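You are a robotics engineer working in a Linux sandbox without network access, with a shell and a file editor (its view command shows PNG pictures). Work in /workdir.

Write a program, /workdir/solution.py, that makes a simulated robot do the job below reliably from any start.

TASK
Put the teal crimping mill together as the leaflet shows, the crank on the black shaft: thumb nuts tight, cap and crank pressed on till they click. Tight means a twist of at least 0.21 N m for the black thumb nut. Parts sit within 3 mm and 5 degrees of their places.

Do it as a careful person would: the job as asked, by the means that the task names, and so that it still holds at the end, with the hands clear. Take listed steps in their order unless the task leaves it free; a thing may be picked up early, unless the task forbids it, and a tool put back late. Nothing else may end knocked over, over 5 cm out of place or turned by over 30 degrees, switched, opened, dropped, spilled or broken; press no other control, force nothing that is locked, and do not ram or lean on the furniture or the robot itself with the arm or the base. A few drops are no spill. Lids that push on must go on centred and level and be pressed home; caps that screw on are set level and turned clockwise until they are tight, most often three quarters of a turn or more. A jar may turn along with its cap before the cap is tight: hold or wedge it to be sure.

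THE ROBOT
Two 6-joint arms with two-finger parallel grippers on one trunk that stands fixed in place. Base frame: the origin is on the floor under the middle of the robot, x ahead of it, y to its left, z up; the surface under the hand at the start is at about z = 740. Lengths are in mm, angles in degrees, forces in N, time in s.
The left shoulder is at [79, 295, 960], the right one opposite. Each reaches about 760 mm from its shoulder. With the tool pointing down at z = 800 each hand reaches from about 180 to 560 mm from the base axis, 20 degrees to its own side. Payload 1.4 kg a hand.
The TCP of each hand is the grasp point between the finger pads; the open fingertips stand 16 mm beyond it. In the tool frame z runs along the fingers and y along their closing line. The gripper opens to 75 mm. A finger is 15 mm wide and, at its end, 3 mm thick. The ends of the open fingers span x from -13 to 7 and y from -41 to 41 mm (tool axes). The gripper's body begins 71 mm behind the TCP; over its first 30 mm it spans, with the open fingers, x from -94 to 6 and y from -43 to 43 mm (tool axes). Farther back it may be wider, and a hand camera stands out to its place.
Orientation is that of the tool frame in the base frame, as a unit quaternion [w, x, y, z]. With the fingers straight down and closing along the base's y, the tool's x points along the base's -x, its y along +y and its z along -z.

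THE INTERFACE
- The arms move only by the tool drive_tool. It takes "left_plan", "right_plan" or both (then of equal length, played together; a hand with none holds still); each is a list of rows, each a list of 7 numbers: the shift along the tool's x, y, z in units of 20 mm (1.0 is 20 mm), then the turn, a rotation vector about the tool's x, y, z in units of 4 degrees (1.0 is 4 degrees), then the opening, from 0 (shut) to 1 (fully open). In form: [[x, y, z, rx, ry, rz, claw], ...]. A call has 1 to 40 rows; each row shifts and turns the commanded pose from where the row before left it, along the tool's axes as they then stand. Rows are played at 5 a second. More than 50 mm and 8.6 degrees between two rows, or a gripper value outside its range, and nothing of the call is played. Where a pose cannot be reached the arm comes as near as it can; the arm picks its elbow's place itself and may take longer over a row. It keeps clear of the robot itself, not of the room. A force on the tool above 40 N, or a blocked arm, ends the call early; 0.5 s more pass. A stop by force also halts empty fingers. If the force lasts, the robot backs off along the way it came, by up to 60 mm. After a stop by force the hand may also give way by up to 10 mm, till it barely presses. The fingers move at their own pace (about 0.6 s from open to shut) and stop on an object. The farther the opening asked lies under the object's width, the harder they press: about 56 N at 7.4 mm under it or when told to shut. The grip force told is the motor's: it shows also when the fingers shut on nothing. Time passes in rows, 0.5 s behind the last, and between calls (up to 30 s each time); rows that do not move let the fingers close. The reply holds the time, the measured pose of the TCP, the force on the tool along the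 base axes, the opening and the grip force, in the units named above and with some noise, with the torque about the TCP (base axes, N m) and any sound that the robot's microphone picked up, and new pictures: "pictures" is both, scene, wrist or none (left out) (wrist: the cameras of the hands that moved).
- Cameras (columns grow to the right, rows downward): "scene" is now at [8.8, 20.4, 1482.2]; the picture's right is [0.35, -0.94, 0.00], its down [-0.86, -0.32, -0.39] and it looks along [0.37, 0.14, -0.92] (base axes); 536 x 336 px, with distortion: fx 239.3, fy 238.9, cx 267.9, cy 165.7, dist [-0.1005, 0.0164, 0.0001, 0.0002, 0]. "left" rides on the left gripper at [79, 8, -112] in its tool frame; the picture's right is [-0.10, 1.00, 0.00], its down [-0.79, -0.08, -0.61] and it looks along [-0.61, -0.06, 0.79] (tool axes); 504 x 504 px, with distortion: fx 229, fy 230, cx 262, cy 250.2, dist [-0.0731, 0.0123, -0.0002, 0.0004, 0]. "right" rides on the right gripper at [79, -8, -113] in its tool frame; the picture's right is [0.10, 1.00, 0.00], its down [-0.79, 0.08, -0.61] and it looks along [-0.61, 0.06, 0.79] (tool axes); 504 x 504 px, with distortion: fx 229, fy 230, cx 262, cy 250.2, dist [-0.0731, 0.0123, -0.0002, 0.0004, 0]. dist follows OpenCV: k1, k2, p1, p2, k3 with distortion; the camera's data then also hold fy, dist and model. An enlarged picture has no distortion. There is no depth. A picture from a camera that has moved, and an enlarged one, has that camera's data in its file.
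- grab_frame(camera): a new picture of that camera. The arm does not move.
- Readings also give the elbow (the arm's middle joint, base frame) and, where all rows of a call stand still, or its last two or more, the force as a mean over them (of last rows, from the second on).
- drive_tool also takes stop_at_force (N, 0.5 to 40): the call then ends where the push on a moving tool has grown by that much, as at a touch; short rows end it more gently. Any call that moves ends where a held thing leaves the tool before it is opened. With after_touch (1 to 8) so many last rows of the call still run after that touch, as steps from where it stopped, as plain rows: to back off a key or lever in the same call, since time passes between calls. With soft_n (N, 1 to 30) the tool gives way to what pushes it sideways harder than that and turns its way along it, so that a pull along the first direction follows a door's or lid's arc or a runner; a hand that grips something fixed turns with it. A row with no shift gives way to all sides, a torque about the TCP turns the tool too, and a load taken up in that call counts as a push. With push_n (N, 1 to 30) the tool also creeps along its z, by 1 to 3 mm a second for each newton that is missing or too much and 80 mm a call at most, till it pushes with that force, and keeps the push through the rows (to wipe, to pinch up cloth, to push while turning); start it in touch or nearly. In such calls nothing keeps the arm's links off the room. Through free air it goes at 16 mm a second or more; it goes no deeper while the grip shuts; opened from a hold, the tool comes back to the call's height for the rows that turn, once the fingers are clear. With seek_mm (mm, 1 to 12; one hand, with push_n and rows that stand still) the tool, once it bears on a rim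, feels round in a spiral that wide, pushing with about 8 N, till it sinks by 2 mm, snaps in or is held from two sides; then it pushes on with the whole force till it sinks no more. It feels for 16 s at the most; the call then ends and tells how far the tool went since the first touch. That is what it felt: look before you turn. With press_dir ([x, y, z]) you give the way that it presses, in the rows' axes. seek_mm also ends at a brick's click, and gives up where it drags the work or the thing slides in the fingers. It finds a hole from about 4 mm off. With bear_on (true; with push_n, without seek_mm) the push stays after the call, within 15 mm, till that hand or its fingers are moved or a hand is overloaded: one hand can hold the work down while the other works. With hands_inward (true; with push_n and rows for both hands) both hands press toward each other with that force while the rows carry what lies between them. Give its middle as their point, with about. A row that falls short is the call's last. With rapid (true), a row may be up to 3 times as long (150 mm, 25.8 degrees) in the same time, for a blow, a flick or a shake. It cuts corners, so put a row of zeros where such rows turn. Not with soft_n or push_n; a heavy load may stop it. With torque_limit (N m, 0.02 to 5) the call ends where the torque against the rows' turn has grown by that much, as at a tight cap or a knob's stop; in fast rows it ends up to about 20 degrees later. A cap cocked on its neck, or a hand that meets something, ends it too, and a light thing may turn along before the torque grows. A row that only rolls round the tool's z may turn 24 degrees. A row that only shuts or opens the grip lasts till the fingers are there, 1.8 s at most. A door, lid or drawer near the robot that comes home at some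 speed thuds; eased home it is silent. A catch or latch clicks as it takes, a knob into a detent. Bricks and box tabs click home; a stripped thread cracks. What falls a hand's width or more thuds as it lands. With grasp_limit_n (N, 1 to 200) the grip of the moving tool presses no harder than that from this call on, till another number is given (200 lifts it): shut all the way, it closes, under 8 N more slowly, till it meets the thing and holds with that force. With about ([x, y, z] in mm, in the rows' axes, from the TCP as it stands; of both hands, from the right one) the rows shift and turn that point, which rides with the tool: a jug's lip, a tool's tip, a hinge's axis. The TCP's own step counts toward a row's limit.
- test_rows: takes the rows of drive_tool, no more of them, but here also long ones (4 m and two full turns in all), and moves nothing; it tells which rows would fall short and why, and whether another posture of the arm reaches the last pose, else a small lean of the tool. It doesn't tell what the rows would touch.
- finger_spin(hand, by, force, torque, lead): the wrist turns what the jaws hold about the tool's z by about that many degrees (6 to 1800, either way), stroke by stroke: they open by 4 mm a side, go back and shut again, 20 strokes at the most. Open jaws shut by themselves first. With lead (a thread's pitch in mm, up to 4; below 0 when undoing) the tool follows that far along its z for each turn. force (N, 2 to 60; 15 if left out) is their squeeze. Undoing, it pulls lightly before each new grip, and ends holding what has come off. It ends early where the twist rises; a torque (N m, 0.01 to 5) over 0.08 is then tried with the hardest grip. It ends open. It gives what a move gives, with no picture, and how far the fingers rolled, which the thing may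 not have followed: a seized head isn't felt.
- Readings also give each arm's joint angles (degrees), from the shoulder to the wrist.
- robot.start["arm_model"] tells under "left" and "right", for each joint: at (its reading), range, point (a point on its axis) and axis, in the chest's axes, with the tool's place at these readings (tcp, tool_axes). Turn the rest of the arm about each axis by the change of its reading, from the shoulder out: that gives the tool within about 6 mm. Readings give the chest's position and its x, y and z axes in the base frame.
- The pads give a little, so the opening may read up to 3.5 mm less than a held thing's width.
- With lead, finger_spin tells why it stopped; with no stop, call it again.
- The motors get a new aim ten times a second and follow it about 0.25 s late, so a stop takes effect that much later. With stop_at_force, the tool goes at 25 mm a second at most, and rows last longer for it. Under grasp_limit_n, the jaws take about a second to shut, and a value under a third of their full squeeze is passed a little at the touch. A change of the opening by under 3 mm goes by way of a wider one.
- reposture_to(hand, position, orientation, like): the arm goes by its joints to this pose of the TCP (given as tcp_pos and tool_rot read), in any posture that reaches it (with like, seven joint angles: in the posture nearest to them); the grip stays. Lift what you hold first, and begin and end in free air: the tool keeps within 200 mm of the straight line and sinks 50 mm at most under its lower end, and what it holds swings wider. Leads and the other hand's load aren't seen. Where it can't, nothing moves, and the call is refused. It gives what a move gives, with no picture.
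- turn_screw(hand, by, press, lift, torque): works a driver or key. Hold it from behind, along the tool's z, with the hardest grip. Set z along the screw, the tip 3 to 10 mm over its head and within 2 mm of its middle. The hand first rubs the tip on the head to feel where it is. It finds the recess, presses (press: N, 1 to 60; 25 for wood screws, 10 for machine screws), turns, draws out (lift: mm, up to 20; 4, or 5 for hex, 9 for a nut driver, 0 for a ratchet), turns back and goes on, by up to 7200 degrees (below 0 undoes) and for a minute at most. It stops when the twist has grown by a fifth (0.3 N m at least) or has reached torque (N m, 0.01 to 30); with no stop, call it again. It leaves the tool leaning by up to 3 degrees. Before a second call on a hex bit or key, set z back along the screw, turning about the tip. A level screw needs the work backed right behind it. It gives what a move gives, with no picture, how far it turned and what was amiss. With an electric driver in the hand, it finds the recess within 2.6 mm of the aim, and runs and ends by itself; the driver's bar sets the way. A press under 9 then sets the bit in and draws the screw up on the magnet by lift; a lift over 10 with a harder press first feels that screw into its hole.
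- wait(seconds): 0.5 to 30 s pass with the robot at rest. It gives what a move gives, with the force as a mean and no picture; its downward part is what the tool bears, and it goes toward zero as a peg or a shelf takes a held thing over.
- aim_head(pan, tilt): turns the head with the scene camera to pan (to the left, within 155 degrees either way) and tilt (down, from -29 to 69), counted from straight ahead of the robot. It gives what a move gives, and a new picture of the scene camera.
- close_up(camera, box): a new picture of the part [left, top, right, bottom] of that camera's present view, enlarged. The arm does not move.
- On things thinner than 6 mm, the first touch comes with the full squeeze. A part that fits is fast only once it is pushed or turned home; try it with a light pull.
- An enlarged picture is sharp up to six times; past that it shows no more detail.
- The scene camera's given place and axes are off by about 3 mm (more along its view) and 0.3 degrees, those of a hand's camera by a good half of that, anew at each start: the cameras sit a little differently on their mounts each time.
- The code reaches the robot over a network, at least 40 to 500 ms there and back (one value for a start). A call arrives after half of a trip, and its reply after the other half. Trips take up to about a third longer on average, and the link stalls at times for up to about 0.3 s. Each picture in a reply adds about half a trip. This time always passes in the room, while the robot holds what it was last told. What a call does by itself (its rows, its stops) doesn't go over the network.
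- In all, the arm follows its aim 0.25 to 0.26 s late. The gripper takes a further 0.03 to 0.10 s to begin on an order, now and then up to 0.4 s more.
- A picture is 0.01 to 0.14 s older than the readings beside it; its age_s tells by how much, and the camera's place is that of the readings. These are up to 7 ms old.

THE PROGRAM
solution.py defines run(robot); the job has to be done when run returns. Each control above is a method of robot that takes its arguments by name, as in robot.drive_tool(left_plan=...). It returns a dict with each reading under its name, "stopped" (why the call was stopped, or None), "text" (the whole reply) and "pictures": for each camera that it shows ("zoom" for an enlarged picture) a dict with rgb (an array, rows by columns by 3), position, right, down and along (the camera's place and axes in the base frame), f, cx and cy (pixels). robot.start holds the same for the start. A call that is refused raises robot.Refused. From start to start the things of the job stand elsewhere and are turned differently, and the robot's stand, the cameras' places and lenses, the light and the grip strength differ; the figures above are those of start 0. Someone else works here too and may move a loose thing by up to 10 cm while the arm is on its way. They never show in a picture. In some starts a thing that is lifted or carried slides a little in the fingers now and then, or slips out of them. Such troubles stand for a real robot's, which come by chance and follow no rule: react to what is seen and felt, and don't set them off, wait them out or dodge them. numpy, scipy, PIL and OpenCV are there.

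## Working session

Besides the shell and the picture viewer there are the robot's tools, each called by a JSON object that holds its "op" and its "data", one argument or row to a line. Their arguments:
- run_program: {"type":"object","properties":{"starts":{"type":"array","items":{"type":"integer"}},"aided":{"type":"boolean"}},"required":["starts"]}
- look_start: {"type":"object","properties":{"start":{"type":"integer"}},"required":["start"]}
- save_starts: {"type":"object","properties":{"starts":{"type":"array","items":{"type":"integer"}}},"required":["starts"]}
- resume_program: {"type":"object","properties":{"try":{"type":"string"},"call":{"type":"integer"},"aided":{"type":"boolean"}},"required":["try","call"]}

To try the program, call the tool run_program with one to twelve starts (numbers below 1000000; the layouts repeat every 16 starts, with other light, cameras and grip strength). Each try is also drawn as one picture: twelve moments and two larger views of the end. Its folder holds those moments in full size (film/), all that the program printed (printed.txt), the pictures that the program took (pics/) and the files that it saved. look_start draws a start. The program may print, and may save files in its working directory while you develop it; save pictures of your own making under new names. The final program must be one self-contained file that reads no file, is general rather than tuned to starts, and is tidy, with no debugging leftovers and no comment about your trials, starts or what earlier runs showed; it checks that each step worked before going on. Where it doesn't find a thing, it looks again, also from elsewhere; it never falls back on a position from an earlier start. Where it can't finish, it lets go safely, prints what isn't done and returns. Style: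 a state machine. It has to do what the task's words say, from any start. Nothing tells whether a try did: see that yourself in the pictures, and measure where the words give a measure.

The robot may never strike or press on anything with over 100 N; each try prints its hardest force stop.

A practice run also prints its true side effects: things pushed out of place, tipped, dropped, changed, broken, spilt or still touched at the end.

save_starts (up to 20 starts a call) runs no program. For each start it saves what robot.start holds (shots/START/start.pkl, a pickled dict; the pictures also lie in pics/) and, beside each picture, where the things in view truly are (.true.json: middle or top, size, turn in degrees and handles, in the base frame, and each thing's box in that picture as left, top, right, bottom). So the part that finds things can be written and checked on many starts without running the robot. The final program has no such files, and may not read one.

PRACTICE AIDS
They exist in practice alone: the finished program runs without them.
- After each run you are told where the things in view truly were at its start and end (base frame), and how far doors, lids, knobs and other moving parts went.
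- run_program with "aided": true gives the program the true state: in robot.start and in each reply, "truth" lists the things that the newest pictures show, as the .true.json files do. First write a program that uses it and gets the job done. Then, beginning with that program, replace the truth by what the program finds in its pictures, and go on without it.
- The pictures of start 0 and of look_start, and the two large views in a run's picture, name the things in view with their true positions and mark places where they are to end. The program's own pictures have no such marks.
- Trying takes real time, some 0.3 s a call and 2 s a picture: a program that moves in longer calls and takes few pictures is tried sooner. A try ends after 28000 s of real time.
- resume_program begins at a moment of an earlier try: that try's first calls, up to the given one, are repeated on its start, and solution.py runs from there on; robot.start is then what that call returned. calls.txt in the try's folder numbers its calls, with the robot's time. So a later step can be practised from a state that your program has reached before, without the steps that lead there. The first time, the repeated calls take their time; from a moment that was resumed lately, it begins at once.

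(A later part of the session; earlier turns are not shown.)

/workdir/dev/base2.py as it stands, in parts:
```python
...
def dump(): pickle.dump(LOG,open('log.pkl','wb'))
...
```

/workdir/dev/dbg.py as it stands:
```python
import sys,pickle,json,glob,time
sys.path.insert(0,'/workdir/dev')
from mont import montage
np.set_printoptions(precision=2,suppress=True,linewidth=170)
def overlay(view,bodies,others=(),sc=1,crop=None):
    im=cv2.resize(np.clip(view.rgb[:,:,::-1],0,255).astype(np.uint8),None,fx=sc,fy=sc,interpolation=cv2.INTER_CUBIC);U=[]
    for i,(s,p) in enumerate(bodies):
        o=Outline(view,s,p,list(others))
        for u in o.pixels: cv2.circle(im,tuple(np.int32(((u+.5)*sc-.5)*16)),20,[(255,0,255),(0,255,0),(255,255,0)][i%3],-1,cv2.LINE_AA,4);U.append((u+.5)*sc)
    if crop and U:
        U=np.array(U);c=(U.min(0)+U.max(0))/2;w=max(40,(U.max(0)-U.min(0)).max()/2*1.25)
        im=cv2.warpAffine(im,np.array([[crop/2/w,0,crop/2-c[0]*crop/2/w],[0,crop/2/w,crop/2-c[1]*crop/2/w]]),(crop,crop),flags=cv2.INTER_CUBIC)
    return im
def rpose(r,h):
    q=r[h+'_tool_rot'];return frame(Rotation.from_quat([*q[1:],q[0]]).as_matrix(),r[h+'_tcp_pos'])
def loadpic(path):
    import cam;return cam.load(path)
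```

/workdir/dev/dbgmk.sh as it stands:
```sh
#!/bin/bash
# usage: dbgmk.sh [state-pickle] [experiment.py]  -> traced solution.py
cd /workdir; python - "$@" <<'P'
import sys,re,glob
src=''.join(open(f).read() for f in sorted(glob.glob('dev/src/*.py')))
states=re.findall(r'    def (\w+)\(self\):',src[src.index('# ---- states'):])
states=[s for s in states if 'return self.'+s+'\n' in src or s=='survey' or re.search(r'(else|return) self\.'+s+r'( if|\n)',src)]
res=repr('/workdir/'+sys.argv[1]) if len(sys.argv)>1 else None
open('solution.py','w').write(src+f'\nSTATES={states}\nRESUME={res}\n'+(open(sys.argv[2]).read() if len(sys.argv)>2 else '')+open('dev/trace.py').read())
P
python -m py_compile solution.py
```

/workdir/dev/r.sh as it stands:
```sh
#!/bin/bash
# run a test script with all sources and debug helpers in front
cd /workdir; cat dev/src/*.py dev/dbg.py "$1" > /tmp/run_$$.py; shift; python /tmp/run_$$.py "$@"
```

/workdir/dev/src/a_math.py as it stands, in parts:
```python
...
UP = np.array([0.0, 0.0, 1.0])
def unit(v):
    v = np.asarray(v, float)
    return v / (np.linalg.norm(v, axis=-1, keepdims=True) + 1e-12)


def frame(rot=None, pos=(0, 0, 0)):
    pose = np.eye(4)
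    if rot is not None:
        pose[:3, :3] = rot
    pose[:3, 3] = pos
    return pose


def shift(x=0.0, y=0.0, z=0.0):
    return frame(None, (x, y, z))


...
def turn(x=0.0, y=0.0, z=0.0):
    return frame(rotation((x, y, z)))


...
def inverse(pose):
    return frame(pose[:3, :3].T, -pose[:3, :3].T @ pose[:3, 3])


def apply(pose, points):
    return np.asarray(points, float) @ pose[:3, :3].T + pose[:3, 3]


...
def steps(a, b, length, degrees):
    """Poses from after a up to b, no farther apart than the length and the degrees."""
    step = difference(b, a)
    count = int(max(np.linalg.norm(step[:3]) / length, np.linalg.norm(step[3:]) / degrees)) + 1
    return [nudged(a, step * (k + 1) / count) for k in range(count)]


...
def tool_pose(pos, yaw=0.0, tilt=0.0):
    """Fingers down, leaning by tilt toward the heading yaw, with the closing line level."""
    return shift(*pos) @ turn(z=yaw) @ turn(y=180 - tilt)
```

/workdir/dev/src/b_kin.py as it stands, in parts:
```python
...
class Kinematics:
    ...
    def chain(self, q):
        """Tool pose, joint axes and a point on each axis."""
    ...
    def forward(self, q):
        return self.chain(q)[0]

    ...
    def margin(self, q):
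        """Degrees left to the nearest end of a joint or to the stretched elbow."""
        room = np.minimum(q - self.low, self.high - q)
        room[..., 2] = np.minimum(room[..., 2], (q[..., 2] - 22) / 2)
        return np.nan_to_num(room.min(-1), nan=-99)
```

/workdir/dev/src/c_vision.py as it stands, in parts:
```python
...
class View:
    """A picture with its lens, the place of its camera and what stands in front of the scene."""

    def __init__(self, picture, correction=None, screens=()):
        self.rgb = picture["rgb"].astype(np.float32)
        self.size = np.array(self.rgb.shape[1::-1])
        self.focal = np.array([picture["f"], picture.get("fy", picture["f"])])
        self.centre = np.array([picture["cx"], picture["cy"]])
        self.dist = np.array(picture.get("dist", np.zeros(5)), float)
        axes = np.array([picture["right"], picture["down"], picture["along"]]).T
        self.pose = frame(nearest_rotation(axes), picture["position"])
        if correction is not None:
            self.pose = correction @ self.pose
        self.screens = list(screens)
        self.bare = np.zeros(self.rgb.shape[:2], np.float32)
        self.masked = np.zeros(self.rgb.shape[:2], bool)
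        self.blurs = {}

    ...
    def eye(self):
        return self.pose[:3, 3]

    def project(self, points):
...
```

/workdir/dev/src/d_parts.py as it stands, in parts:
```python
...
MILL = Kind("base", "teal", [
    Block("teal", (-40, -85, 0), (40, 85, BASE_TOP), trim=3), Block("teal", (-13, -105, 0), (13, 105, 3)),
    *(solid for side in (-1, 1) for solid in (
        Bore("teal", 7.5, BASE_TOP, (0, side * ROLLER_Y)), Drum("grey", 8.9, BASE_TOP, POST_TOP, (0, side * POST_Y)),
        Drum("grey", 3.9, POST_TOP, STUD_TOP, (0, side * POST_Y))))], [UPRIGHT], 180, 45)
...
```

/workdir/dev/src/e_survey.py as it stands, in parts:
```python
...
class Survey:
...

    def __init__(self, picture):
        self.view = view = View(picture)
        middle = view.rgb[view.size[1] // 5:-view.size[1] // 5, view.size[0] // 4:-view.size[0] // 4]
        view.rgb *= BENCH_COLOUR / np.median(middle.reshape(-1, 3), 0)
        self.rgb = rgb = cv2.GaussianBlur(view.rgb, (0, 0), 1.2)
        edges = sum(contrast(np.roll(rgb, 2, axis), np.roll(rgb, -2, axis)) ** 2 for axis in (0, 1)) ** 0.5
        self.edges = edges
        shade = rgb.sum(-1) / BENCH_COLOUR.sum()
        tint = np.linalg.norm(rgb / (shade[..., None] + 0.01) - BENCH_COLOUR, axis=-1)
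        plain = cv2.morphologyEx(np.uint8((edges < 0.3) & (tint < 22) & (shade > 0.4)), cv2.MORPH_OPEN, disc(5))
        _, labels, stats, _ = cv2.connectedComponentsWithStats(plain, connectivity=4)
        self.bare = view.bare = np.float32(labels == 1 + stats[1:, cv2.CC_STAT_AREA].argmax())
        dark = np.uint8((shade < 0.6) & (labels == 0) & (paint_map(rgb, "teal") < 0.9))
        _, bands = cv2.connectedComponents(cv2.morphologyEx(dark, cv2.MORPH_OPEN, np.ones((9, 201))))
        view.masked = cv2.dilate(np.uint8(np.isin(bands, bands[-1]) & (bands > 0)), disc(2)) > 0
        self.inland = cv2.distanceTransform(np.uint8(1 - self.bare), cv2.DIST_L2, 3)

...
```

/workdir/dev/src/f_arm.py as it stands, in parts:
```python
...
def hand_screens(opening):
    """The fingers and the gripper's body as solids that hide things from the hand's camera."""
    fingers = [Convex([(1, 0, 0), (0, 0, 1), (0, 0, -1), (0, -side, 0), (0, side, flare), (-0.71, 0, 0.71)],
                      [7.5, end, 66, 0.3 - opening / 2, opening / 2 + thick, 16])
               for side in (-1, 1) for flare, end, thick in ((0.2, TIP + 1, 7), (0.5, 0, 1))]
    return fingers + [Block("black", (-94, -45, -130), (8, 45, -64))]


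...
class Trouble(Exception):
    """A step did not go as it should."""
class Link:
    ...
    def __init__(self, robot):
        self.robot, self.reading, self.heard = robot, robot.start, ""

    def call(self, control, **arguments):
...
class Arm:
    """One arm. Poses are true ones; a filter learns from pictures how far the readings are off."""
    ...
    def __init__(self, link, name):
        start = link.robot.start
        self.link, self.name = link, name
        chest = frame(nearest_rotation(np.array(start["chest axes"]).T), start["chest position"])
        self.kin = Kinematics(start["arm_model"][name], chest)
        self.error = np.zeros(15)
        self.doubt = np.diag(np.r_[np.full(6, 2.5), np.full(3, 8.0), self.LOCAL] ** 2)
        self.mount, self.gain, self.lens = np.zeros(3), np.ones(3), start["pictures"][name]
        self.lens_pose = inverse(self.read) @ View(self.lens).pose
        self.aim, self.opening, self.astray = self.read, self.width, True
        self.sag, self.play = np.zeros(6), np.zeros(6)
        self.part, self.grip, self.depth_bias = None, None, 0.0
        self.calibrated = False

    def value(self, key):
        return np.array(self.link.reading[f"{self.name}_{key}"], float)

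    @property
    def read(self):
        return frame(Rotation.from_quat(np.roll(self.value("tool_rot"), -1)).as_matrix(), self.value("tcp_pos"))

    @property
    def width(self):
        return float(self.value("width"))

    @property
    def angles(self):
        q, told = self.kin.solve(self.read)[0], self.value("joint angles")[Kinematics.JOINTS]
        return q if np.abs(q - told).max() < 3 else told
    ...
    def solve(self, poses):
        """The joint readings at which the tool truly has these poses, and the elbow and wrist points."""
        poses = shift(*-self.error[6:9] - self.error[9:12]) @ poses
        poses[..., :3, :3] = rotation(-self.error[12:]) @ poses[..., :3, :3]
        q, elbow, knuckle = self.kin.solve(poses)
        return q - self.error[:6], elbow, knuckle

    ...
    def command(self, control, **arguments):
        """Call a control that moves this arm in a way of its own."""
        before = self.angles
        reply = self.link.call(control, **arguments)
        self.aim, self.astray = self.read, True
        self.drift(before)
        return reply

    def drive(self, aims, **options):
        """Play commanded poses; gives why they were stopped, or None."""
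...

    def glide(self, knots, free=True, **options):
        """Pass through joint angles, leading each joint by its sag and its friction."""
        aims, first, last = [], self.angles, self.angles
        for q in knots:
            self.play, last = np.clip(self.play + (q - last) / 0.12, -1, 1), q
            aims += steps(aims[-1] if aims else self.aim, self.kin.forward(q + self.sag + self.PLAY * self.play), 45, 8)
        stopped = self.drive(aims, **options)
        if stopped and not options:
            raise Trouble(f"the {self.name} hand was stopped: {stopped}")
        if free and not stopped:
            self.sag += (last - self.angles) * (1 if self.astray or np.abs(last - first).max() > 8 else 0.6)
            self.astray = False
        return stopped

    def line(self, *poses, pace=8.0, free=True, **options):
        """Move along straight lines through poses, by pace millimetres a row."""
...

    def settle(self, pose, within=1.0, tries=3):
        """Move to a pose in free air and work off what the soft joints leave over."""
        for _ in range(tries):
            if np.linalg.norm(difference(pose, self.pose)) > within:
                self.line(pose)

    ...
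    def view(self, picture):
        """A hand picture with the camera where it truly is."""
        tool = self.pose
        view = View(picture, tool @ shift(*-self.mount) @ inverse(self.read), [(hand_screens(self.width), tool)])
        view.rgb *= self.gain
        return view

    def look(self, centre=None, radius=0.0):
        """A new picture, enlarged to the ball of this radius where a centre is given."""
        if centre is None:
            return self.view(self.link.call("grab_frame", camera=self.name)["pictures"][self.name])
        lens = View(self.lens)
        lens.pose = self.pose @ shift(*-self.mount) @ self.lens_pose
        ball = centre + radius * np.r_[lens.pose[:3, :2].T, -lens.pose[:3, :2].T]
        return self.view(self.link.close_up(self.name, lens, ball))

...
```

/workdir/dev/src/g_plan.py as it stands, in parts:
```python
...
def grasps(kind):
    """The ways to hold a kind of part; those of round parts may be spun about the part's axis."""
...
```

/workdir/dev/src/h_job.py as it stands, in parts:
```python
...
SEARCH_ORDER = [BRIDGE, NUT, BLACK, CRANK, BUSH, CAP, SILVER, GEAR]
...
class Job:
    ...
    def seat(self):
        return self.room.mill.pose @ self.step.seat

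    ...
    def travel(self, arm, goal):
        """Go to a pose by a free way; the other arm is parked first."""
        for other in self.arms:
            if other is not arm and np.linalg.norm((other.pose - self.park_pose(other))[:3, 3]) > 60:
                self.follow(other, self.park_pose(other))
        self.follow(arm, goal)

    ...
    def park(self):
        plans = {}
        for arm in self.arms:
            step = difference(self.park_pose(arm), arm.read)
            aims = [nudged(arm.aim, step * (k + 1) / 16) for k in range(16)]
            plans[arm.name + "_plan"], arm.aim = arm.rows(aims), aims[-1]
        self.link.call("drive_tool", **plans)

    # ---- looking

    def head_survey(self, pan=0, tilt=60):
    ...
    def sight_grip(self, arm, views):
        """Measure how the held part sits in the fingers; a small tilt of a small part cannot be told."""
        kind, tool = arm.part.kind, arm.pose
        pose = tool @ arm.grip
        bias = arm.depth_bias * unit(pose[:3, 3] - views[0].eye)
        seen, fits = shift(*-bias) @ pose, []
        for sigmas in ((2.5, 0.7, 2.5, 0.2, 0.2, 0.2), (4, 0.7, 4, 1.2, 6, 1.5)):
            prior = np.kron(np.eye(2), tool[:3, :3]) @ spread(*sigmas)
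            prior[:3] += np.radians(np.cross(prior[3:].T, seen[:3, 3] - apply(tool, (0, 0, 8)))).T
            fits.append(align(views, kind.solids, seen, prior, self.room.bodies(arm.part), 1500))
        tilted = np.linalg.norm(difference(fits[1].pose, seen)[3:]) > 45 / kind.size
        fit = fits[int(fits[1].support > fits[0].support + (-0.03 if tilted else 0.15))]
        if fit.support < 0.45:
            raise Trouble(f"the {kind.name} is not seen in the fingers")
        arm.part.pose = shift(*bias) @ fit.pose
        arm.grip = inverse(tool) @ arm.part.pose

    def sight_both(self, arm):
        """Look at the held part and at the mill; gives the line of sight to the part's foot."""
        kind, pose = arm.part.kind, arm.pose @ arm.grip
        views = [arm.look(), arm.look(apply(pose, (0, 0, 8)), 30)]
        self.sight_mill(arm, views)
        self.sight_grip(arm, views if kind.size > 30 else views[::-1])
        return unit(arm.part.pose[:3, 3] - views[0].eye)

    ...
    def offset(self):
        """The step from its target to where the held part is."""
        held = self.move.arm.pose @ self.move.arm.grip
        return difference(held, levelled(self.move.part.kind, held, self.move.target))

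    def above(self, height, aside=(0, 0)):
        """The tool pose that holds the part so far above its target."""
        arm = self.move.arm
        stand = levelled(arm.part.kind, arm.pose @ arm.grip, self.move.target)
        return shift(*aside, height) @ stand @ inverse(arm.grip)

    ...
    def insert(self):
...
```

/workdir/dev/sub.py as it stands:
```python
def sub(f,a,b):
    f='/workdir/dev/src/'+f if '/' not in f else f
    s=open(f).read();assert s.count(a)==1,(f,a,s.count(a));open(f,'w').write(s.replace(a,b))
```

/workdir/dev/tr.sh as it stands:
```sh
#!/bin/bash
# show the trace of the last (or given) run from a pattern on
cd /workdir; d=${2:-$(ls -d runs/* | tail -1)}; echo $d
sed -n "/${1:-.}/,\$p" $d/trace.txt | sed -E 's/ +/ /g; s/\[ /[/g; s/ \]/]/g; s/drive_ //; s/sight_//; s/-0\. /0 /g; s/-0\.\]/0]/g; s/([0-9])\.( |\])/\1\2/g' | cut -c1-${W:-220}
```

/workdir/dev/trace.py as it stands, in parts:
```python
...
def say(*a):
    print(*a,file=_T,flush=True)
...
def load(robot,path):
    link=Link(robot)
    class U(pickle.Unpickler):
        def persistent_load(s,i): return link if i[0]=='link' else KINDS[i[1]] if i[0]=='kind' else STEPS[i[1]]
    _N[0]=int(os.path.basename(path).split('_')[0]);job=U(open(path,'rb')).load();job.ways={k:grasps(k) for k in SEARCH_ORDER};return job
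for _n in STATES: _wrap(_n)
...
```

```bash
cd /workdir; python - <<'E'
import sys;sys.path.insert(0,'dev')
from sub import sub
sub('f_arm.py','''        self.lens_pose = inverse(self.read) @ View(self.lens).pose
''','''        self.take_reading()
        self.lens_pose = inverse(self.read) @ View(self.lens).pose
''')
sub('f_arm.py','''    @property
    def read(self):
        return frame(Rotation.from_quat(np.roll(self.value("tool_rot"), -1)).as_matrix(), self.value("tcp_pos"))
''','''    def take_reading(self):
        self.read = frame(Rotation.from_quat(np.roll(self.value("tool_rot"), -1)).as_matrix(), self.value("tcp_pos"))
''')
sub('f_arm.py','''        reply = self.link.call(control, **arguments)
        self.aim,''','''        reply = self.link.call(control, **arguments)
        self.take_reading()
        self.aim,''')
sub('f_arm.py','''        tool = self.pose
        view = View(picture, tool @ shift(*-self.mount) @ inverse(self.read), [(hand_screens(self.width), tool)])
        view.rgb *= self.gain
        return view
''','''        view = View(picture)
        self.read = view.pose @ inverse(self.lens_pose)
        return self.attach(view)

    @property
    def camera(self):
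        return shift(*-self.mount) @ self.lens_pose

    def attach(self, view):
        view.pose, view.screens = self.pose @ self.camera, [(hand_screens(self.width), self.pose)]
        return view
''')
sub('f_arm.py','lens.pose = self.pose @ shift(*-self.mount) @ self.lens_pose','lens.pose = self.pose @ self.camera')
sub('f_arm.py','self.mount, self.gain, self.lens = np.zeros(3), np.ones(3), start','self.mount, self.lens = np.zeros(3), start')
sub('c_vision.py','def __init__(self, picture, correction=None, screens=()):','def __init__(self, picture):')
sub('c_vision.py','''        if correction is not None:
            self.pose = correction @ self.pose
        self.screens = list(screens)
''','''        self.screens = []
''')
sub('h_job.py','''        kind, tool = arm.part.kind, arm.pose
        pose = tool @ arm.grip
        bias''','''        kind, tool, views = arm.part.kind, arm.pose, [arm.attach(view) for view in views]
        pose = tool @ arm.grip
        bias''')
sub('h_job.py','''        self.link.call("drive_tool", **plans)
''','''        self.link.call("drive_tool", **plans)
        for arm in self.arms:
            arm.take_reading()
''')
sub('/workdir/dev/trace.py',"job.ways={k:grasps(k) for k in SEARCH_ORDER};return job","job.ways={k:grasps(k) for k in SEARCH_ORDER};[a.take_reading() for a in job.arms if 'left_tcp_pos' in robot.start];return job")
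E
cat > /tmp/exp.py <<'E'
def experiment(job):
    _J[0]=job;move,arm=job.move,job.move.arm;rng=np.random.default_rng(0)
    def tr(): return [ (t['centre'],t['tilt']) for t in _R if 'bush' in t['name'] and t['centre'][2]>752]
    for k in range(8):
        a=rng.normal(size=2)*.7
        arm.line(job.above(15,a),pace=4);arm.line(job.above(11,a),pace=2)
        if k<1: job.sight_both(arm)
        arm.line(job.above(4,a),pace=2,free=False);m0=job.offset()
        if k%2==0:
            P=[job.above(4,a+r*np.array([np.cos(t),np.sin(t)])) for r,t in zip(np.r_[np.linspace(.5,3,30),np.linspace(3,0,9)],np.arange(39)*.7)]
            arm.line(*P,pace=4,free=False);m1=job.offset()
            arm.line(job.above(-3,m1[:2]),pace=2,free=False)
        else:
            arm.drive([arm.aim]*2,push_n=6,seek_mm=4,press_dir=(arm.read[:3,:3].T@-UP).tolist());m1=job.offset()
        job.sight_both(arm);say('RESULT',k,m0,m1,job.offset(),tr())
        arm.line(job.above(11,job.offset()[:2]),pace=3)
E
dev/dbgmk.sh runs/016_start1/st/25_insert.pkl /tmp/exp.py
```

```text
(no output)
```

{"op": "resume_program", "data": {
  "try": "runs/016_start1",
  "call": 25,
  "aided": true
}}

```text
start 1: the program ran to its end; ended at 220 s after 62 calls; force stops 0; side effects: rib bush0 is still touched; picture: runs/018_start1/film.png
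truly, at the start (base frame, mm): brass bush middle [375.0, 348.0, 749.0], turned 104.0 degrees; silver shafted roller middle [279.0, 211.0, 754.0], turned 151.0 degrees; nylon gear middle [312.0, -57.0, 748.0], turned 68.0 degrees; brass bush middle [593.0, 41.0, 749.0], turned 128.0 degrees; black shafted roller middle [523.0, 290.0, 808.0], turned -64.0 degrees; nylon gear middle [421.0, -97.0, 748.0], turned -76.0 degrees; bridge bar middle [546.0, -179.0, 762.0], turned -97.0 degrees; black thumb nut middle [309.0, 82.0, 748.0], turned 67.0 degrees; black thumb nut middle [388.0, 51.0, 748.0], turned 175.0 degrees; red shaft cap middle [401.0, 125.0, 746.0], turned 85.0 degrees; red crank middle [302.0, -197.0, 749.0], turned -1.0 degrees; roller block middle [538.0, 258.0, 753.0], turned -64.0 degrees; parts board middle [520.0, -175.0, 752.0], turned -97.0 degrees; pink crepe daisy middle [463.0, 460.0, 781.0], turned -90.0 degrees; large petal middle [354.0, -410.0, 767.0], turned 0.0 degrees; name plate middle [348.0, 515.0, 769.0], turned -90.0 degrees
truly, at the end (base frame, mm): brass bush middle [474.0, 57.0, 765.0], turned -39.0 degrees; silver shafted roller middle [279.0, 211.0, 754.0], turned 151.0 degrees; nylon gear middle [312.0, -57.0, 748.0], turned 68.0 degrees; brass bush middle [593.0, 41.0, 749.0], turned 128.0 degrees; black shafted roller middle [523.0, 290.0, 808.0], turned -64.0 degrees; nylon gear middle [421.0, -97.0, 748.0], turned -76.0 degrees; bridge bar middle [546.0, -179.0, 762.0], turned -97.0 degrees; black thumb nut middle [309.0, 82.0, 748.0], turned 67.0 degrees; black thumb nut middle [388.0, 51.0, 748.0], turned 175.0 degrees; red shaft cap middle [401.0, 125.0, 746.0], turned 85.0 degrees; red crank middle [302.0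, -197.0, 749.0], turned -1.0 degrees; roller block middle [538.0, 258.0, 753.0], turned -64.0 degrees; parts board middle [520.0, -175.0, 752.0], turned -97.0 degrees; large petal middle [354.0, -480.0, 767.0], turned 0.0 degrees; large petal middle [354.0, -550.0, 767.0], turned 0.0 degrees; leaflet middle [764.0, 65.0, 873.0], turned -97.0 degrees
```

```bash
cd /workdir; dev/tr.sh | grep -E "RESULT|push|Error|Trouble|_2 grip"
```

```text
 029_2 grip sup 0.81 n150 d [-0.7 0.9 -0.1 0 0 0]
 034_2 grip sup 0.78 n144 d [0 0 0 0 0 0]
RESULT 0 [1.6 -1.4 7.3 -0.3 -0.2 0] [2.6 -0.8 7.6 -0.1 -0.4 0] [5 -0.8 7.2 -0.3 -0.4 0] [([484.0, 55.0, 765.0], 1)]
 039 l n2 {'push_n': 6, 'seek_mm': 4, 'press_dir': [0.04, -0.03, 1.0]} F [-1.5 0.2 6.5] w 20.4 the left tool went since the first touch: [-0.2, -0.3, 0.2]
 041_2 grip sup 0.78 n150 d [0.1 0 0.2 0 0 0]
RESULT 1 [-0.1 1.2 8.1 -0.1 -0.1 0] [1.3 1.6 6.2 -1.7 -5.3 0] [4.1 0.8 7.7 -1.8 -6.1 0] [([482.0, 57.0, 765.0], 7)]
 049_2 grip sup 0.76 n144 d [-0.1 -0.1 -0.2 0 0 0]
RESULT 2 [-4.1 2.8 7.7 0.7 0.8 0] [-3.1 4.2 8.2 0.9 0.9 0] [-1.5 5.1 7.4 0.7 -0.1 0] [([477.0, 61.0, 765.0], 1)]
 054 l n2 {'push_n': 6, 'seek_mm': 4, 'press_dir': [0.05, -0.0, 1.0]} F [-1.7 1 5.9] w 20.4 the left tool went since the first touch: [-0.4, 0.2, 0.4]
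 056_2 grip sup 0.82 n152 d [0 0 0.1 0 0 0]
RESULT 3 [-3.8 3.1 8.3 0.8 1 0] [-3.5 3.3 7.3 -1.6 -3.5 0] [0 4.4 8.1 -1.7 -4.1 0] [([477.0, 60.0, 765.0], 5)]
 064_2 grip sup 0.67 n144 d [0 0 0 0 0 0]
RESULT 4 [0 -1.1 8.8 -0.3 -0.2 0] [0.4 -1.6 9.3 -0.3 -0.3 0] [1.3 -1.8 7.7 -0.6 -0.5 0] [([479.0, 54.0, 765.0], 1)]
 069 l n2 {'push_n': 6, 'seek_mm': 4, 'press_dir': [0.04, -0.02, 1.0]} F [-3.3 1.3 7] w 20.3 the left tool went since the first touch: [-0.1, -0.2, -0.1]
 071_2 grip sup 0.73 n142 d [0 0 -0.1 0 0 0]
RESULT 5 [-0.3 0 8.2 0.1 -0.1 0] [-0.6 -0.3 7.3 1 -0.5 0] [0 -0.7 6.8 1 -0.7 0] [([479.0, 55.0, 765.0], 2)]
 079_2 grip sup 0.73 n150 d [0.2 0.2 0.5 0 0 0]
RESULT 6 [4.2 -4.7 8.5 -0.8 -1.1 0] [4.2 -4.2 8.6 -0.8 -1.2 0] [12.1 -8.1 8.2 -1 -1.4 0] [([490.0, 48.0, 765.0], 2)]
 084 l n2 {'push_n': 6, 'seek_mm': 4, 'press_dir': [0.04, -0.02, 1.0]} F [-2.8 0.6 9.1] w 20.3 the left tool went since the first touch: [0.0, -0.3, -0.2]
 086_2 grip sup 0.81 n150 d [-0.1 0 -0.2 0 0 0]
RESULT 7 [-0.5 -0.6 8.5 0 0 0] [0.6 -0.5 7.2 0 -2.8 0] [2.4 -0.2 7.9 0.1 -3.4 0] [([480.0, 56.0, 765.0], 4)]
```

```bash
cd /workdir; python - <<'E'
import pickle,cv2,numpy as np,glob
L=pickle.load(open('runs/008_start0/log.pkl','rb'))
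a=L[2]['pics']['zoom']['rgb'][:,:,::-1][245:365,150:280]
f=sorted(glob.glob('runs/016_start1/pics/*zoom.png'));print(f[7:11])
b=cv2.imread(f[10])[85:205,185:325]
g=lambda x:cv2.resize((255*(x/255.)**.6).astype(np.uint8),(700,620),interpolation=cv2.INTER_CUBIC)
cv2.imwrite('/tmp/m.png',np.hstack([g(a),g(b)]))
E
```

```text
['runs/016_start1/pics/017_zoom.png', 'runs/016_start1/pics/023_zoom.png', 'runs/016_start1/pics/027_zoom.png', 'runs/016_start1/pics/033_zoom.png']
```

View /tmp/m.png

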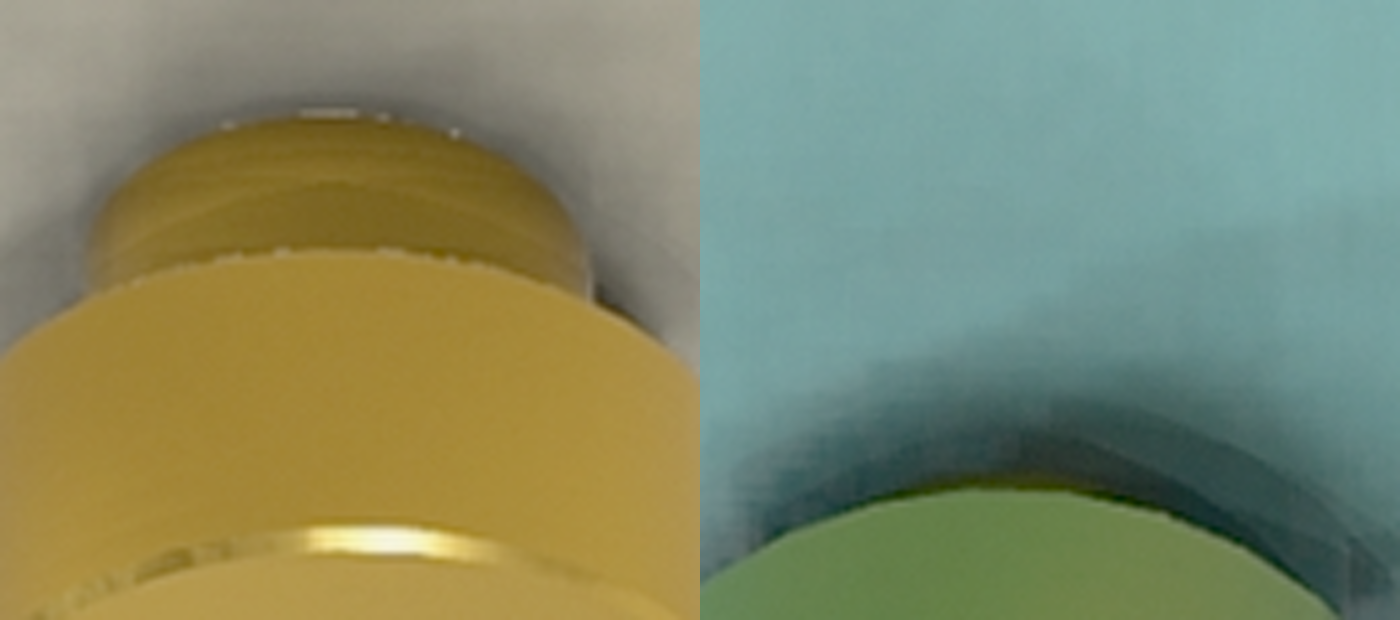

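```bash
cd /workdir; python - <<'E'
import cv2,numpy as np
b=cv2.imread('runs/016_start1/pics/027_zoom.png')
g=lambda x:cv2.resize((255*(x/160.).clip(0,1)**.55).astype(np.uint8),(700,620),interpolation=cv2.INTER_CUBIC)
cv2.imwrite('/tmp/m.png',np.hstack([g(b[85:209,185:325]),g(b[205:329,364:504])]))
E
```

```text
(no output)
```

View /tmp/m.png

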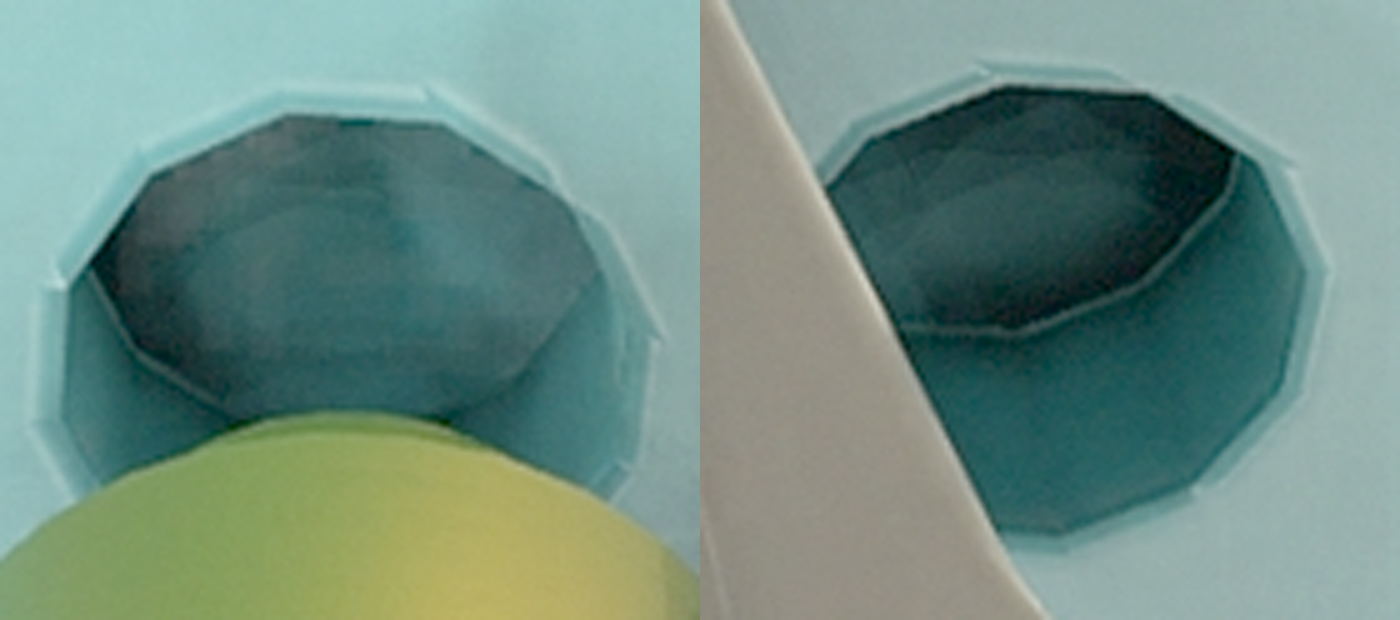

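```bash
cd /workdir
cat > /tmp/exp.py <<'E'
def experiment(job):
    _J[0]=job;move,arm=job.move,job.move.arm;rng=np.random.default_rng(0);L=[]
    def rec(): L.append((arm.kin.solve(arm.aim)[0],arm.angles,arm.value('wrist_force'),arm.value('moment'),*arm.kin.chain(arm.angles)))
    def tr(): return [ (t['centre'],t['tilt']) for t in _R if 'bush' in t['name'] and t['centre'][2]>752]
    u=unit(-arm.pose[:3,0]*[1,1,0]);base=job.above(0)@arm.grip
    def P(phi,s,h,a):
        piv=base[:3,3]+u*7
        return shift(*(u*s+[*a,h]))@shift(*piv)@turn(*(np.cross(UP,u)*phi))@shift(*-piv)@base@inverse(arm.grip)
    for k in range(7):
        a=rng.normal(size=2)*.6
        arm.line(P(9,-1.3,18,a),pace=4);rec();arm.line(P(9,-1.3,14,a),pace=2);rec()
        if k<1: job.sight_both(arm)
        arm.line(P(9,-1.3,11,a),pace=2);m0=job.offset();rec()
        arm.line(P(9,-1.3,5,a),P(9,1.2,4.5,a),pace=1,free=False);m1=job.offset();rec()
        arm.line(P(0,1.2,2,a),P(0,0,-3,a),pace=1,free=False);m2=job.offset();rec()
        job.sight_both(arm);say('RESULT',k,a,m0[:3],m1[:3],m2,job.offset(),tr())
        arm.line(job.above(13,job.offset()[:2]),pace=3,free=False)
    pickle.dump(L,open('L.pkl','wb'))
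E
dev/dbgmk.sh runs/016_start1/st/25_insert.pkl /tmp/exp.py
```

```text
(no output)
```

{"op": "resume_program", "data": {
  "try": "runs/016_start1",
  "call": 25,
  "aided": true
}}

```text
start 1: the program ran to its end; ended at 146 s after 58 calls; force stops 0; side effects: rib bush0 is still touched; picture: runs/019_start1/film.png
truly, at the start (base frame, mm): brass bush middle [375.0, 348.0, 749.0], turned 104.0 degrees; silver shafted roller middle [279.0, 211.0, 754.0], turned 151.0 degrees; nylon gear middle [312.0, -57.0, 748.0], turned 68.0 degrees; brass bush middle [593.0, 41.0, 749.0], turned 128.0 degrees; black shafted roller middle [523.0, 290.0, 808.0], turned -64.0 degrees; nylon gear middle [421.0, -97.0, 748.0], turned -76.0 degrees; bridge bar middle [546.0, -179.0, 762.0], turned -97.0 degrees; black thumb nut middle [309.0, 82.0, 748.0], turned 67.0 degrees; black thumb nut middle [388.0, 51.0, 748.0], turned 175.0 degrees; red shaft cap middle [401.0, 125.0, 746.0], turned 85.0 degrees; red crank middle [302.0, -197.0, 749.0], turned -1.0 degrees; roller block middle [538.0, 258.0, 753.0], turned -64.0 degrees; parts board middle [520.0, -175.0, 752.0], turned -97.0 degrees; pink crepe daisy middle [463.0, 460.0, 781.0], turned -90.0 degrees; large petal middle [354.0, -410.0, 767.0], turned 0.0 degrees; name plate middle [348.0, 515.0, 769.0], turned -90.0 degrees
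truly, at the end (base frame, mm): brass bush middle [485.0, 54.0, 770.0], turned -40.0 degrees; silver shafted roller middle [279.0, 211.0, 754.0], turned 151.0 degrees; nylon gear middle [312.0, -57.0, 748.0], turned 68.0 degrees; brass bush middle [593.0, 41.0, 749.0], turned 128.0 degrees; black shafted roller middle [523.0, 290.0, 808.0], turned -64.0 degrees; nylon gear middle [421.0, -97.0, 748.0], turned -76.0 degrees; bridge bar middle [546.0, -179.0, 762.0], turned -97.0 degrees; black thumb nut middle [309.0, 82.0, 748.0], turned 67.0 degrees; black thumb nut middle [388.0, 51.0, 748.0], turned 175.0 degrees; red shaft cap middle [401.0, 125.0, 746.0], turned 85.0 degrees; red crank middle [302.0, -197.0, 749.0], turned -1.0 degrees; roller block middle [538.0, 258.0, 753.0], turned -64.0 degrees; parts board middle [520.0, -175.0, 752.0], turned -97.0 degrees; leaflet middle [764.0, 65.0, 873.0], turned -97.0 degrees; large petal middle [354.0, -480.0, 767.0], turned 0.0 degrees; large petal middle [354.0, -550.0, 767.0], turned 0.0 degrees
```

```bash
cd /workdir; dev/tr.sh | grep -E "RESULT|push|Error|Trouble"; python - <<'E'
import pickle,numpy as np,glob
np.set_printoptions(precision=2,suppress=True,linewidth=200)
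L=pickle.load(open(sorted(glob.glob('runs/*'))[-1]+'/L.pkl','rb'))
lag=np.array([np.radians(a-q) for a,q,*_ in L])
tau=np.array([ (np.cross(ax,(T[:3,3]-pt)/1000)@F+ax@M) for a,q,F,M,T,ax,pt in L])
for j in range(6):
    p=np.polyfit(lag[:,j],tau[:,j],1);print(j,p,np.corrcoef(lag[:,j],tau[:,j])[0,1].round(2),np.degrees(lag[:,j].std()).round(2))
E
```

```text
RESULT 0 [0.1 -0.1] [-0.4 1.8 12.6] [1.5 -0.6 7.8] [3.4 0.7 6.6 0.4 -0.8 0] [4 -1 7.4 0.3 -1.3 0] [([482.0, 55.0, 765.0], 2)]
RESULT 1 [0.4 0.1] [2.1 0.6 13.9] [1.9 -0.7 9] [3.8 0.6 7.5 0.5 -0.8 0] [4.5 0.2 7.1 0.4 -1.1 0] [([483.0, 56.0, 765.0], 2)]
RESULT 2 [-0.3 0.2] [-0.1 2.1 11.2] [0.5 -0.1 8.3] [1.2 0.9 7.2 0.6 -0.5 0] [2.7 0.8 7.3 0.4 -1.1 0] [([481.0, 56.0, 765.0], 2)]
RESULT 3 [0.8 0.6] [1 2.1 12.5] [2.5 -0.7 9.1] [4.2 1.1 7.5 0.5 -1.1 0] [5.1 0.4 7.1 0.5 -1.4 0] [([484.0, 56.0, 765.0], 2)]
RESULT 4 [-0.4 -0.8] [0.2 0.2 12.5] [0.1 -0.2 8.1] [1.4 0.5 7.2 0.5 -0.8 0] [2.6 0.3 7.2 0.4 -1.1 0] [([481.0, 56.0, 765.0], 2)]
RESULT 5 [-0.4 0] [0.8 2 11.6] [-0.3 -0.8 8.5] [-1.4 0 7.3 0.5 -0.2 0] [-0.5 -0.6 6.8 0.4 -0.4 0] [([478.0, 55.0, 765.0], 2)]
RESULT 6 [-1.4 -0.1] [-0.8 1.1 13.3] [1 -2.1 8.7] [2.3 -1.3 7.5 0.2 -1 0] [3.7 -1.7 7.4 0.1 -1.4 0] [([482.0, 54.0, 765.0], 2)]
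0 [-42.62   0.21] -0.43 0.18
1 [-49.25  -0.22] -0.71 0.66
2 [-51.54  -0.26] -0.45 0.33
3 [-7.9  -0.07] -0.13 0.47
4 [-3.3  -0.01] -0.24 0.4
5 [-10.66   0.01] -0.47 0.25
```

```bash
cd /workdir; python - <<'E'
import sys;sys.path.insert(0,'dev')
from sub import sub
sub('f_arm.py','''    PLAY = ''','''    STIFFNESS = np.radians([80, 80, 80, 8, 8, 10]) * 1000
    PLAY = ''')
s=open('dev/src/f_arm.py').read()
a=s.index('    def glide(self');b=s.index('    def settle(self')
s=s[:a]+'''    def glide(self, knots, force=None):
        """Pass through joint angles, leading each joint by its sag, its friction and the force to be put on."""
        aims, first, last = [], self.angles, self.angles
        load = np.zeros(3) if force is None else np.array(force, float)
        for index, q in enumerate(knots):
            tool, axes, points = self.kin.chain(q)
            push = self.load + (load - self.load) * min(1, (index + 1) / min(3, len(knots)))
            led = q + np.cross(axes, tool[:3, 3] - points) @ push / self.STIFFNESS
            self.play = np.clip(self.play + (led - (self.led if index or self.load.any() else last)) / 0.12, -1, 1)
            last, self.led = q, led
            aims += steps(aims[-1] if aims else self.aim, self.kin.forward(led + self.sag + self.PLAY * self.play), 45, 8)
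        self.load, stopped = load, self.drive(aims)
        if stopped:
            raise Trouble(f"the {self.name} hand was stopped: {stopped}")
        if force is None:
            self.sag += (last - self.angles) * (1 if self.astray or np.abs(last - first).max() > 8 else 0.6)
            self.astray = False

    def line(self, *poses, pace=8.0, force=None):
        """Move along straight lines through poses, by pace millimetres a row; without a force, in free air."""
        way = [self.pose]
        for pose in poses:
            way += steps(way[-1], pose, pace, min(7, pace))
        knots = self.solve(np.array(way[1:]))[0]
        if self.kin.margin(knots).min() < -3:
            raise Trouble(f"the {self.name} arm does not reach there")
        self.glide(knots, force)

'''+s[b:]
s=s.replace('''        self.sag, self.play = np.zeros(6), np.zeros(6)
''','''        self.sag, self.play, self.led, self.load = np.zeros(6), np.zeros(6), self.angles, np.zeros(3)
''')
open('dev/src/f_arm.py','w').write(s)
E
cat > /tmp/exp.py <<'E'
def experiment(job):
    _J[0]=job;move,arm=job.move,job.move.arm;rng=np.random.default_rng(0);arm.load=np.zeros(3);arm.led=arm.angles
    def tr(): return [ (t['centre'],t['tilt']) for t in _R if 'bush' in t['name'] and t['centre'][2]>752]
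    u=unit(-arm.pose[:3,0]*[1,1,0]);v=np.cross(UP,u);base=job.above(0)@arm.grip
    def P(phi,s,h,a):
        piv=base[:3,3]+u*7
        return shift(*(u*s+[*a,h]))@shift(*piv)@turn(*(v*phi))@shift(*-piv)@base@inverse(arm.grip)
    def st(tag):
        o=job.offset();phi=o[3:]@v;say('R',tag,np.array([o[:3]@u,o[:3]@v,o[2]-7*np.sin(np.radians(phi)),phi,o[3:]@u]))
    for k in range(4):
        a=rng.normal(size=2)*.4
        arm.line(P(12,-2,18,a),pace=4);arm.line(P(12,-2,13,a),pace=2)
        job.sight_both(arm);arm.line(P(12,-2,10.5,a),pace=2);st('hover')
        arm.line(P(12,-2,7,a),pace=1,force=(0,0,0));st('land')
        arm.line(P(12,-2,6.5,a),P(12,-2,6.5,a),P(12,-2,6.5,a),pace=1,force=-3*UP);st('down')
        arm.line(P(12,0,6.5,a),pace=.5,force=-3*UP+1.0*u);st('fwd')
        for phi in (8,4,0,-3):
            arm.line(P(phi,0,6.5,a),pace=1,force=-3*UP+1.0*u);st(f'phi{phi}')
        arm.line(P(0,0,0,a),pace=1,force=-3*UP);st('end')
        job.sight_both(arm);say('RESULT',k,a,job.offset(),tr())
        arm.line(job.above(13,job.offset()[:2]),pace=3,force=(0,0,0))
E
dev/dbgmk.sh runs/016_start1/st/25_insert.pkl /tmp/exp.py
```

```text
(no output)
```

{"op": "resume_program", "data": {
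  "try": "runs/016_start1",
  "call": 25,
  "aided": true
}}

```text
start 1: the program ran to its end; ended at 152 s after 64 calls; force stops 0; side effects: rib bush0 is still touched; picture: runs/020_start1/film.png
truly, at the start (base frame, mm): brass bush middle [375.0, 348.0, 749.0], turned 104.0 degrees; silver shafted roller middle [279.0, 211.0, 754.0], turned 151.0 degrees; nylon gear middle [312.0, -57.0, 748.0], turned 68.0 degrees; brass bush middle [593.0, 41.0, 749.0], turned 128.0 degrees; black shafted roller middle [523.0, 290.0, 808.0], turned -64.0 degrees; nylon gear middle [421.0, -97.0, 748.0], turned -76.0 degrees; bridge bar middle [546.0, -179.0, 762.0], turned -97.0 degrees; black thumb nut middle [309.0, 82.0, 748.0], turned 67.0 degrees; black thumb nut middle [388.0, 51.0, 748.0], turned 175.0 degrees; red shaft cap middle [401.0, 125.0, 746.0], turned 85.0 degrees; red crank middle [302.0, -197.0, 749.0], turned -1.0 degrees; roller block middle [538.0, 258.0, 753.0], turned -64.0 degrees; parts board middle [520.0, -175.0, 752.0], turned -97.0 degrees; pink crepe daisy middle [463.0, 460.0, 781.0], turned -90.0 degrees; large petal middle [354.0, -410.0, 767.0], turned 0.0 degrees; name plate middle [348.0, 515.0, 769.0], turned -90.0 degrees
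truly, at the end (base frame, mm): brass bush middle [479.0, 54.0, 771.0], turned -39.0 degrees; silver shafted roller middle [279.0, 211.0, 754.0], turned 151.0 degrees; nylon gear middle [312.0, -57.0, 748.0], turned 68.0 degrees; brass bush middle [593.0, 41.0, 749.0], turned 128.0 degrees; black shafted roller middle [523.0, 290.0, 808.0], turned -64.0 degrees; nylon gear middle [421.0, -97.0, 748.0], turned -76.0 degrees; bridge bar middle [546.0, -179.0, 762.0], turned -97.0 degrees; black thumb nut middle [309.0, 82.0, 748.0], turned 67.0 degrees; black thumb nut middle [388.0, 51.0, 748.0], turned 175.0 degrees; red shaft cap middle [401.0, 125.0, 746.0], turned 85.0 degrees; red crank middle [302.0, -197.0, 749.0], turned -1.0 degrees; roller block middle [538.0, 258.0, 753.0], turned -64.0 degrees; parts board middle [520.0, -175.0, 752.0], turned -97.0 degrees; leaflet middle [764.0, 65.0, 873.0], turned -97.0 degrees; large petal middle [354.0, -480.0, 767.0], turned 0.0 degrees; large petal middle [354.0, -550.0, 767.0], turned 0.0 degrees
```

```bash
cd /workdir; dev/tr.sh | grep -E "^R|push|Error|Trouble"
```

```text
R hover [-2.4 -1.3 10.9 12.2 -0.2]
R land [-2.5 1.2 8.3 12.2 0.1]
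R down [-1.2 -1.4 4.4 11.8 -0.4]
R fwd [3.3 -1.5 1.3 11.1 -0.3]
R phi8 [3.6 -2.1 1.5 7.5 -0.6]
R phi4 [3 -2.2 -0.6 3.6 -0.7]
R phi0 [4 -2.5 0.2 -0.6 -0.7]
R phi-3 [3.7 -2.9 0.4 -3.5 -0.8]
R end [3.2 -1.6 -0.2 -0.7 -0.2]
RESULT 0 [0.1 -0.1] [-1.7 -1.1 -0.7 -0.5 0 0] [([478.0, 55.0, 758.0], 1)]
R hover [-1.8 -1.4 10.1 11.9 -0.2]
R land [-1.1 -1.9 6 11.9 -0.6]
R down [-0.3 -1.4 4.2 12 -0.5]
R fwd [3.2 -1.1 1.3 11.5 -0.5]
R phi8 [3.1 -1.9 0.7 7.9 -0.9]
R phi4 [3.4 -2 0.7 3.1 -0.9]
R phi0 [3.3 -2.7 0.5 -0.5 -0.9]
R phi-3 [4.3 -2.5 0.2 -3 -1]
R end [2.6 -1.5 -0.1 -0.5 -0.8]
RESULT 1 [0.3 0] [-1.6 -1 -0.6 0.2 0.4 0] [([478.0, 55.0, 758.0], 1)]
R hover [-1.5 0.8 11.8 12.2 0.5]
R land [-1.6 -0.2 7 12.1 -0.3]
R down [-1.3 -1.9 4.3 11.9 -0.7]
R fwd [3.8 -1.1 1.1 11.1 -0.2]
R phi8 [4 -2.1 0.6 7.1 -0.6]
R phi4 [3.5 -1.2 0.9 3.4 -0.5]
R phi0 [3.4 -2.5 -0.4 -0.5 -0.6]
R phi-3 [4.1 -2.7 0.3 -3.5 -1.1]
R end [2.9 -0.8 -0.3 -0.6 -0.1]
RESULT 2 [-0.2 0.1] [-1.4 -1.1 -0.7 -0.4 0.1 0] [([478.0, 55.0, 758.0], 1)]
R hover [-2.2 -0.5 11.6 12.1 0]
R land [-2.2 -1.6 5.9 11.9 -0.5]
R down [-1.1 -1.3 4.3 11.9 -0.4]
R fwd [3.2 -1.6 1.2 11.1 -0.6]
R phi8 [3 -1.9 0.5 7.9 -0.6]
R phi4 [3.3 -2.2 -0.3 3.2 -1]
R phi0 [3.6 -1.8 0 -0.2 -0.8]
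R phi-3 [2.7 -2.4 -0.1 -3.1 -1.1]
R end [2.6 -0.9 -0.3 -0.9 -0.6]
RESULT 3 [0.5 0.4] [-1.2 -1.4 -0.2 -0.3 0.7 0] [([478.0, 55.0, 758.0], 1)]
```

```bash
cd /workdir
cp /tmp/exp.py dev/exp_tilt.py
cat > /tmp/t.py <<'E'
import os
for run in ('016','020'):
  fs=sorted(glob.glob(f'runs/{run}_start1/pics/*_left.png'))[-5:]
  for f in fs:
    n=int(os.path.basename(f)[:3]);z=f[:-12]+f'{n+1:03d}_zoom.png'
    if not os.path.exists(z): continue
    w,zv=View(loadpic(f)),View(loadpic(z))
    if np.abs(w.pose-zv.pose).max()>.11: continue
    u=np.stack(np.meshgrid(np.arange(504),np.arange(504)),-1).astype(float)
    P=apply(w.pose,np.dstack([(u-zv.centre)/zv.focal,np.ones((504,504))])*100)
    up=cv2.remap(w.rgb,w.project(P).astype(np.float32),None,cv2.INTER_CUBIC).mean(-1);b=cv2.GaussianBlur(zv.rgb.mean(-1),(0,0),3.5)
    M=np.eye(2,3,dtype=np.float32);cc,M=cv2.findTransformECC(b,up,M,cv2.MOTION_AFFINE)
    print(f,round(cc,3),'shift in wide px',(M@[252,252,1]-252)*229/zv.focal[0],M[0,0].round(4),M[1,1].round(4))
E
dev/r.sh /tmp/t.py
```

```text
runs/016_start1/pics/045_left.png 0.983 shift in wide px [-0.28 -0.34] 0.9936 0.9914
runs/016_start1/pics/051_left.png 0.982 shift in wide px [-0.22 -0.29] 0.9951 0.9928
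runs/016_start1/pics/058_left.png 0.982 shift in wide px [-0.25 -0.32] 0.9954 0.9924
runs/016_start1/pics/071_left.png 0.979 shift in wide px [-0.24 -0.26] 0.9967 0.9928
runs/020_start1/pics/069_left.png 0.98 shift in wide px [-0.32 -0.32] 0.9908 0.9927
runs/020_start1/pics/074_left.png 0.978 shift in wide px [-0.45 -0.35] 0.9906 0.9952
runs/020_start1/pics/088_left.png 0.98 shift in wide px [-0.27 -0.27] 0.9913 0.993
runs/020_start1/pics/094_left.png 0.98 shift in wide px [-0.43 -0.27] 0.9917 0.9926
runs/020_start1/pics/107_left.png 0.977 shift in wide px [-0.33 -0.29] 0.9894 0.9928
```

```bash
cd /workdir; cat > /tmp/exp.py <<'E'
def experiment(job):
    _J[0]=job;move,arm=job.move,job.move.arm;L=[];arm.load=np.zeros(3);arm.led=arm.angles;mill=job.room.mill.pose
    for yaw,tilt,spot in ((0,0,(-20,0,130)),(-60,20,(-30,50,110)),(-140,5,(25,10,125)),(20,40,(-70,0,80))):
        job.travel(arm,tool_pose(mill[:3,3]+spot,yaw,tilt));job.link.call('wait',seconds=2);arm.take_reading()
        P=[job.link.call('grab_frame',camera='left')['pictures']['left']]
        v=arm.view(P[0]);px=v.project(apply(mill,MILL.points));lo,hi=np.maximum(px.min(0)-12,0),np.minimum(px.max(0)+12,504);mid=(lo+hi)/2
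        for box in ([*lo,*hi],[*lo,*mid],[mid[0],lo[1],hi[0],mid[1]],[lo[0],mid[1],mid[0],hi[1]],[*mid,*hi]):
            P.append(job.link.call('close_up',camera='left',box=[float(b) for b in box])['pictures']['zoom'])
        L.append((P,arm.pose@arm.camera,hand_screens(arm.width),arm.pose,mill))
    pickle.dump([(P,c,None,t,m) for P,c,s,t,m in L],open('L.pkl','wb'))
E
dev/dbgmk.sh runs/016_start1/st/13_approach.pkl /tmp/exp.py
```

```text
(no output)
```

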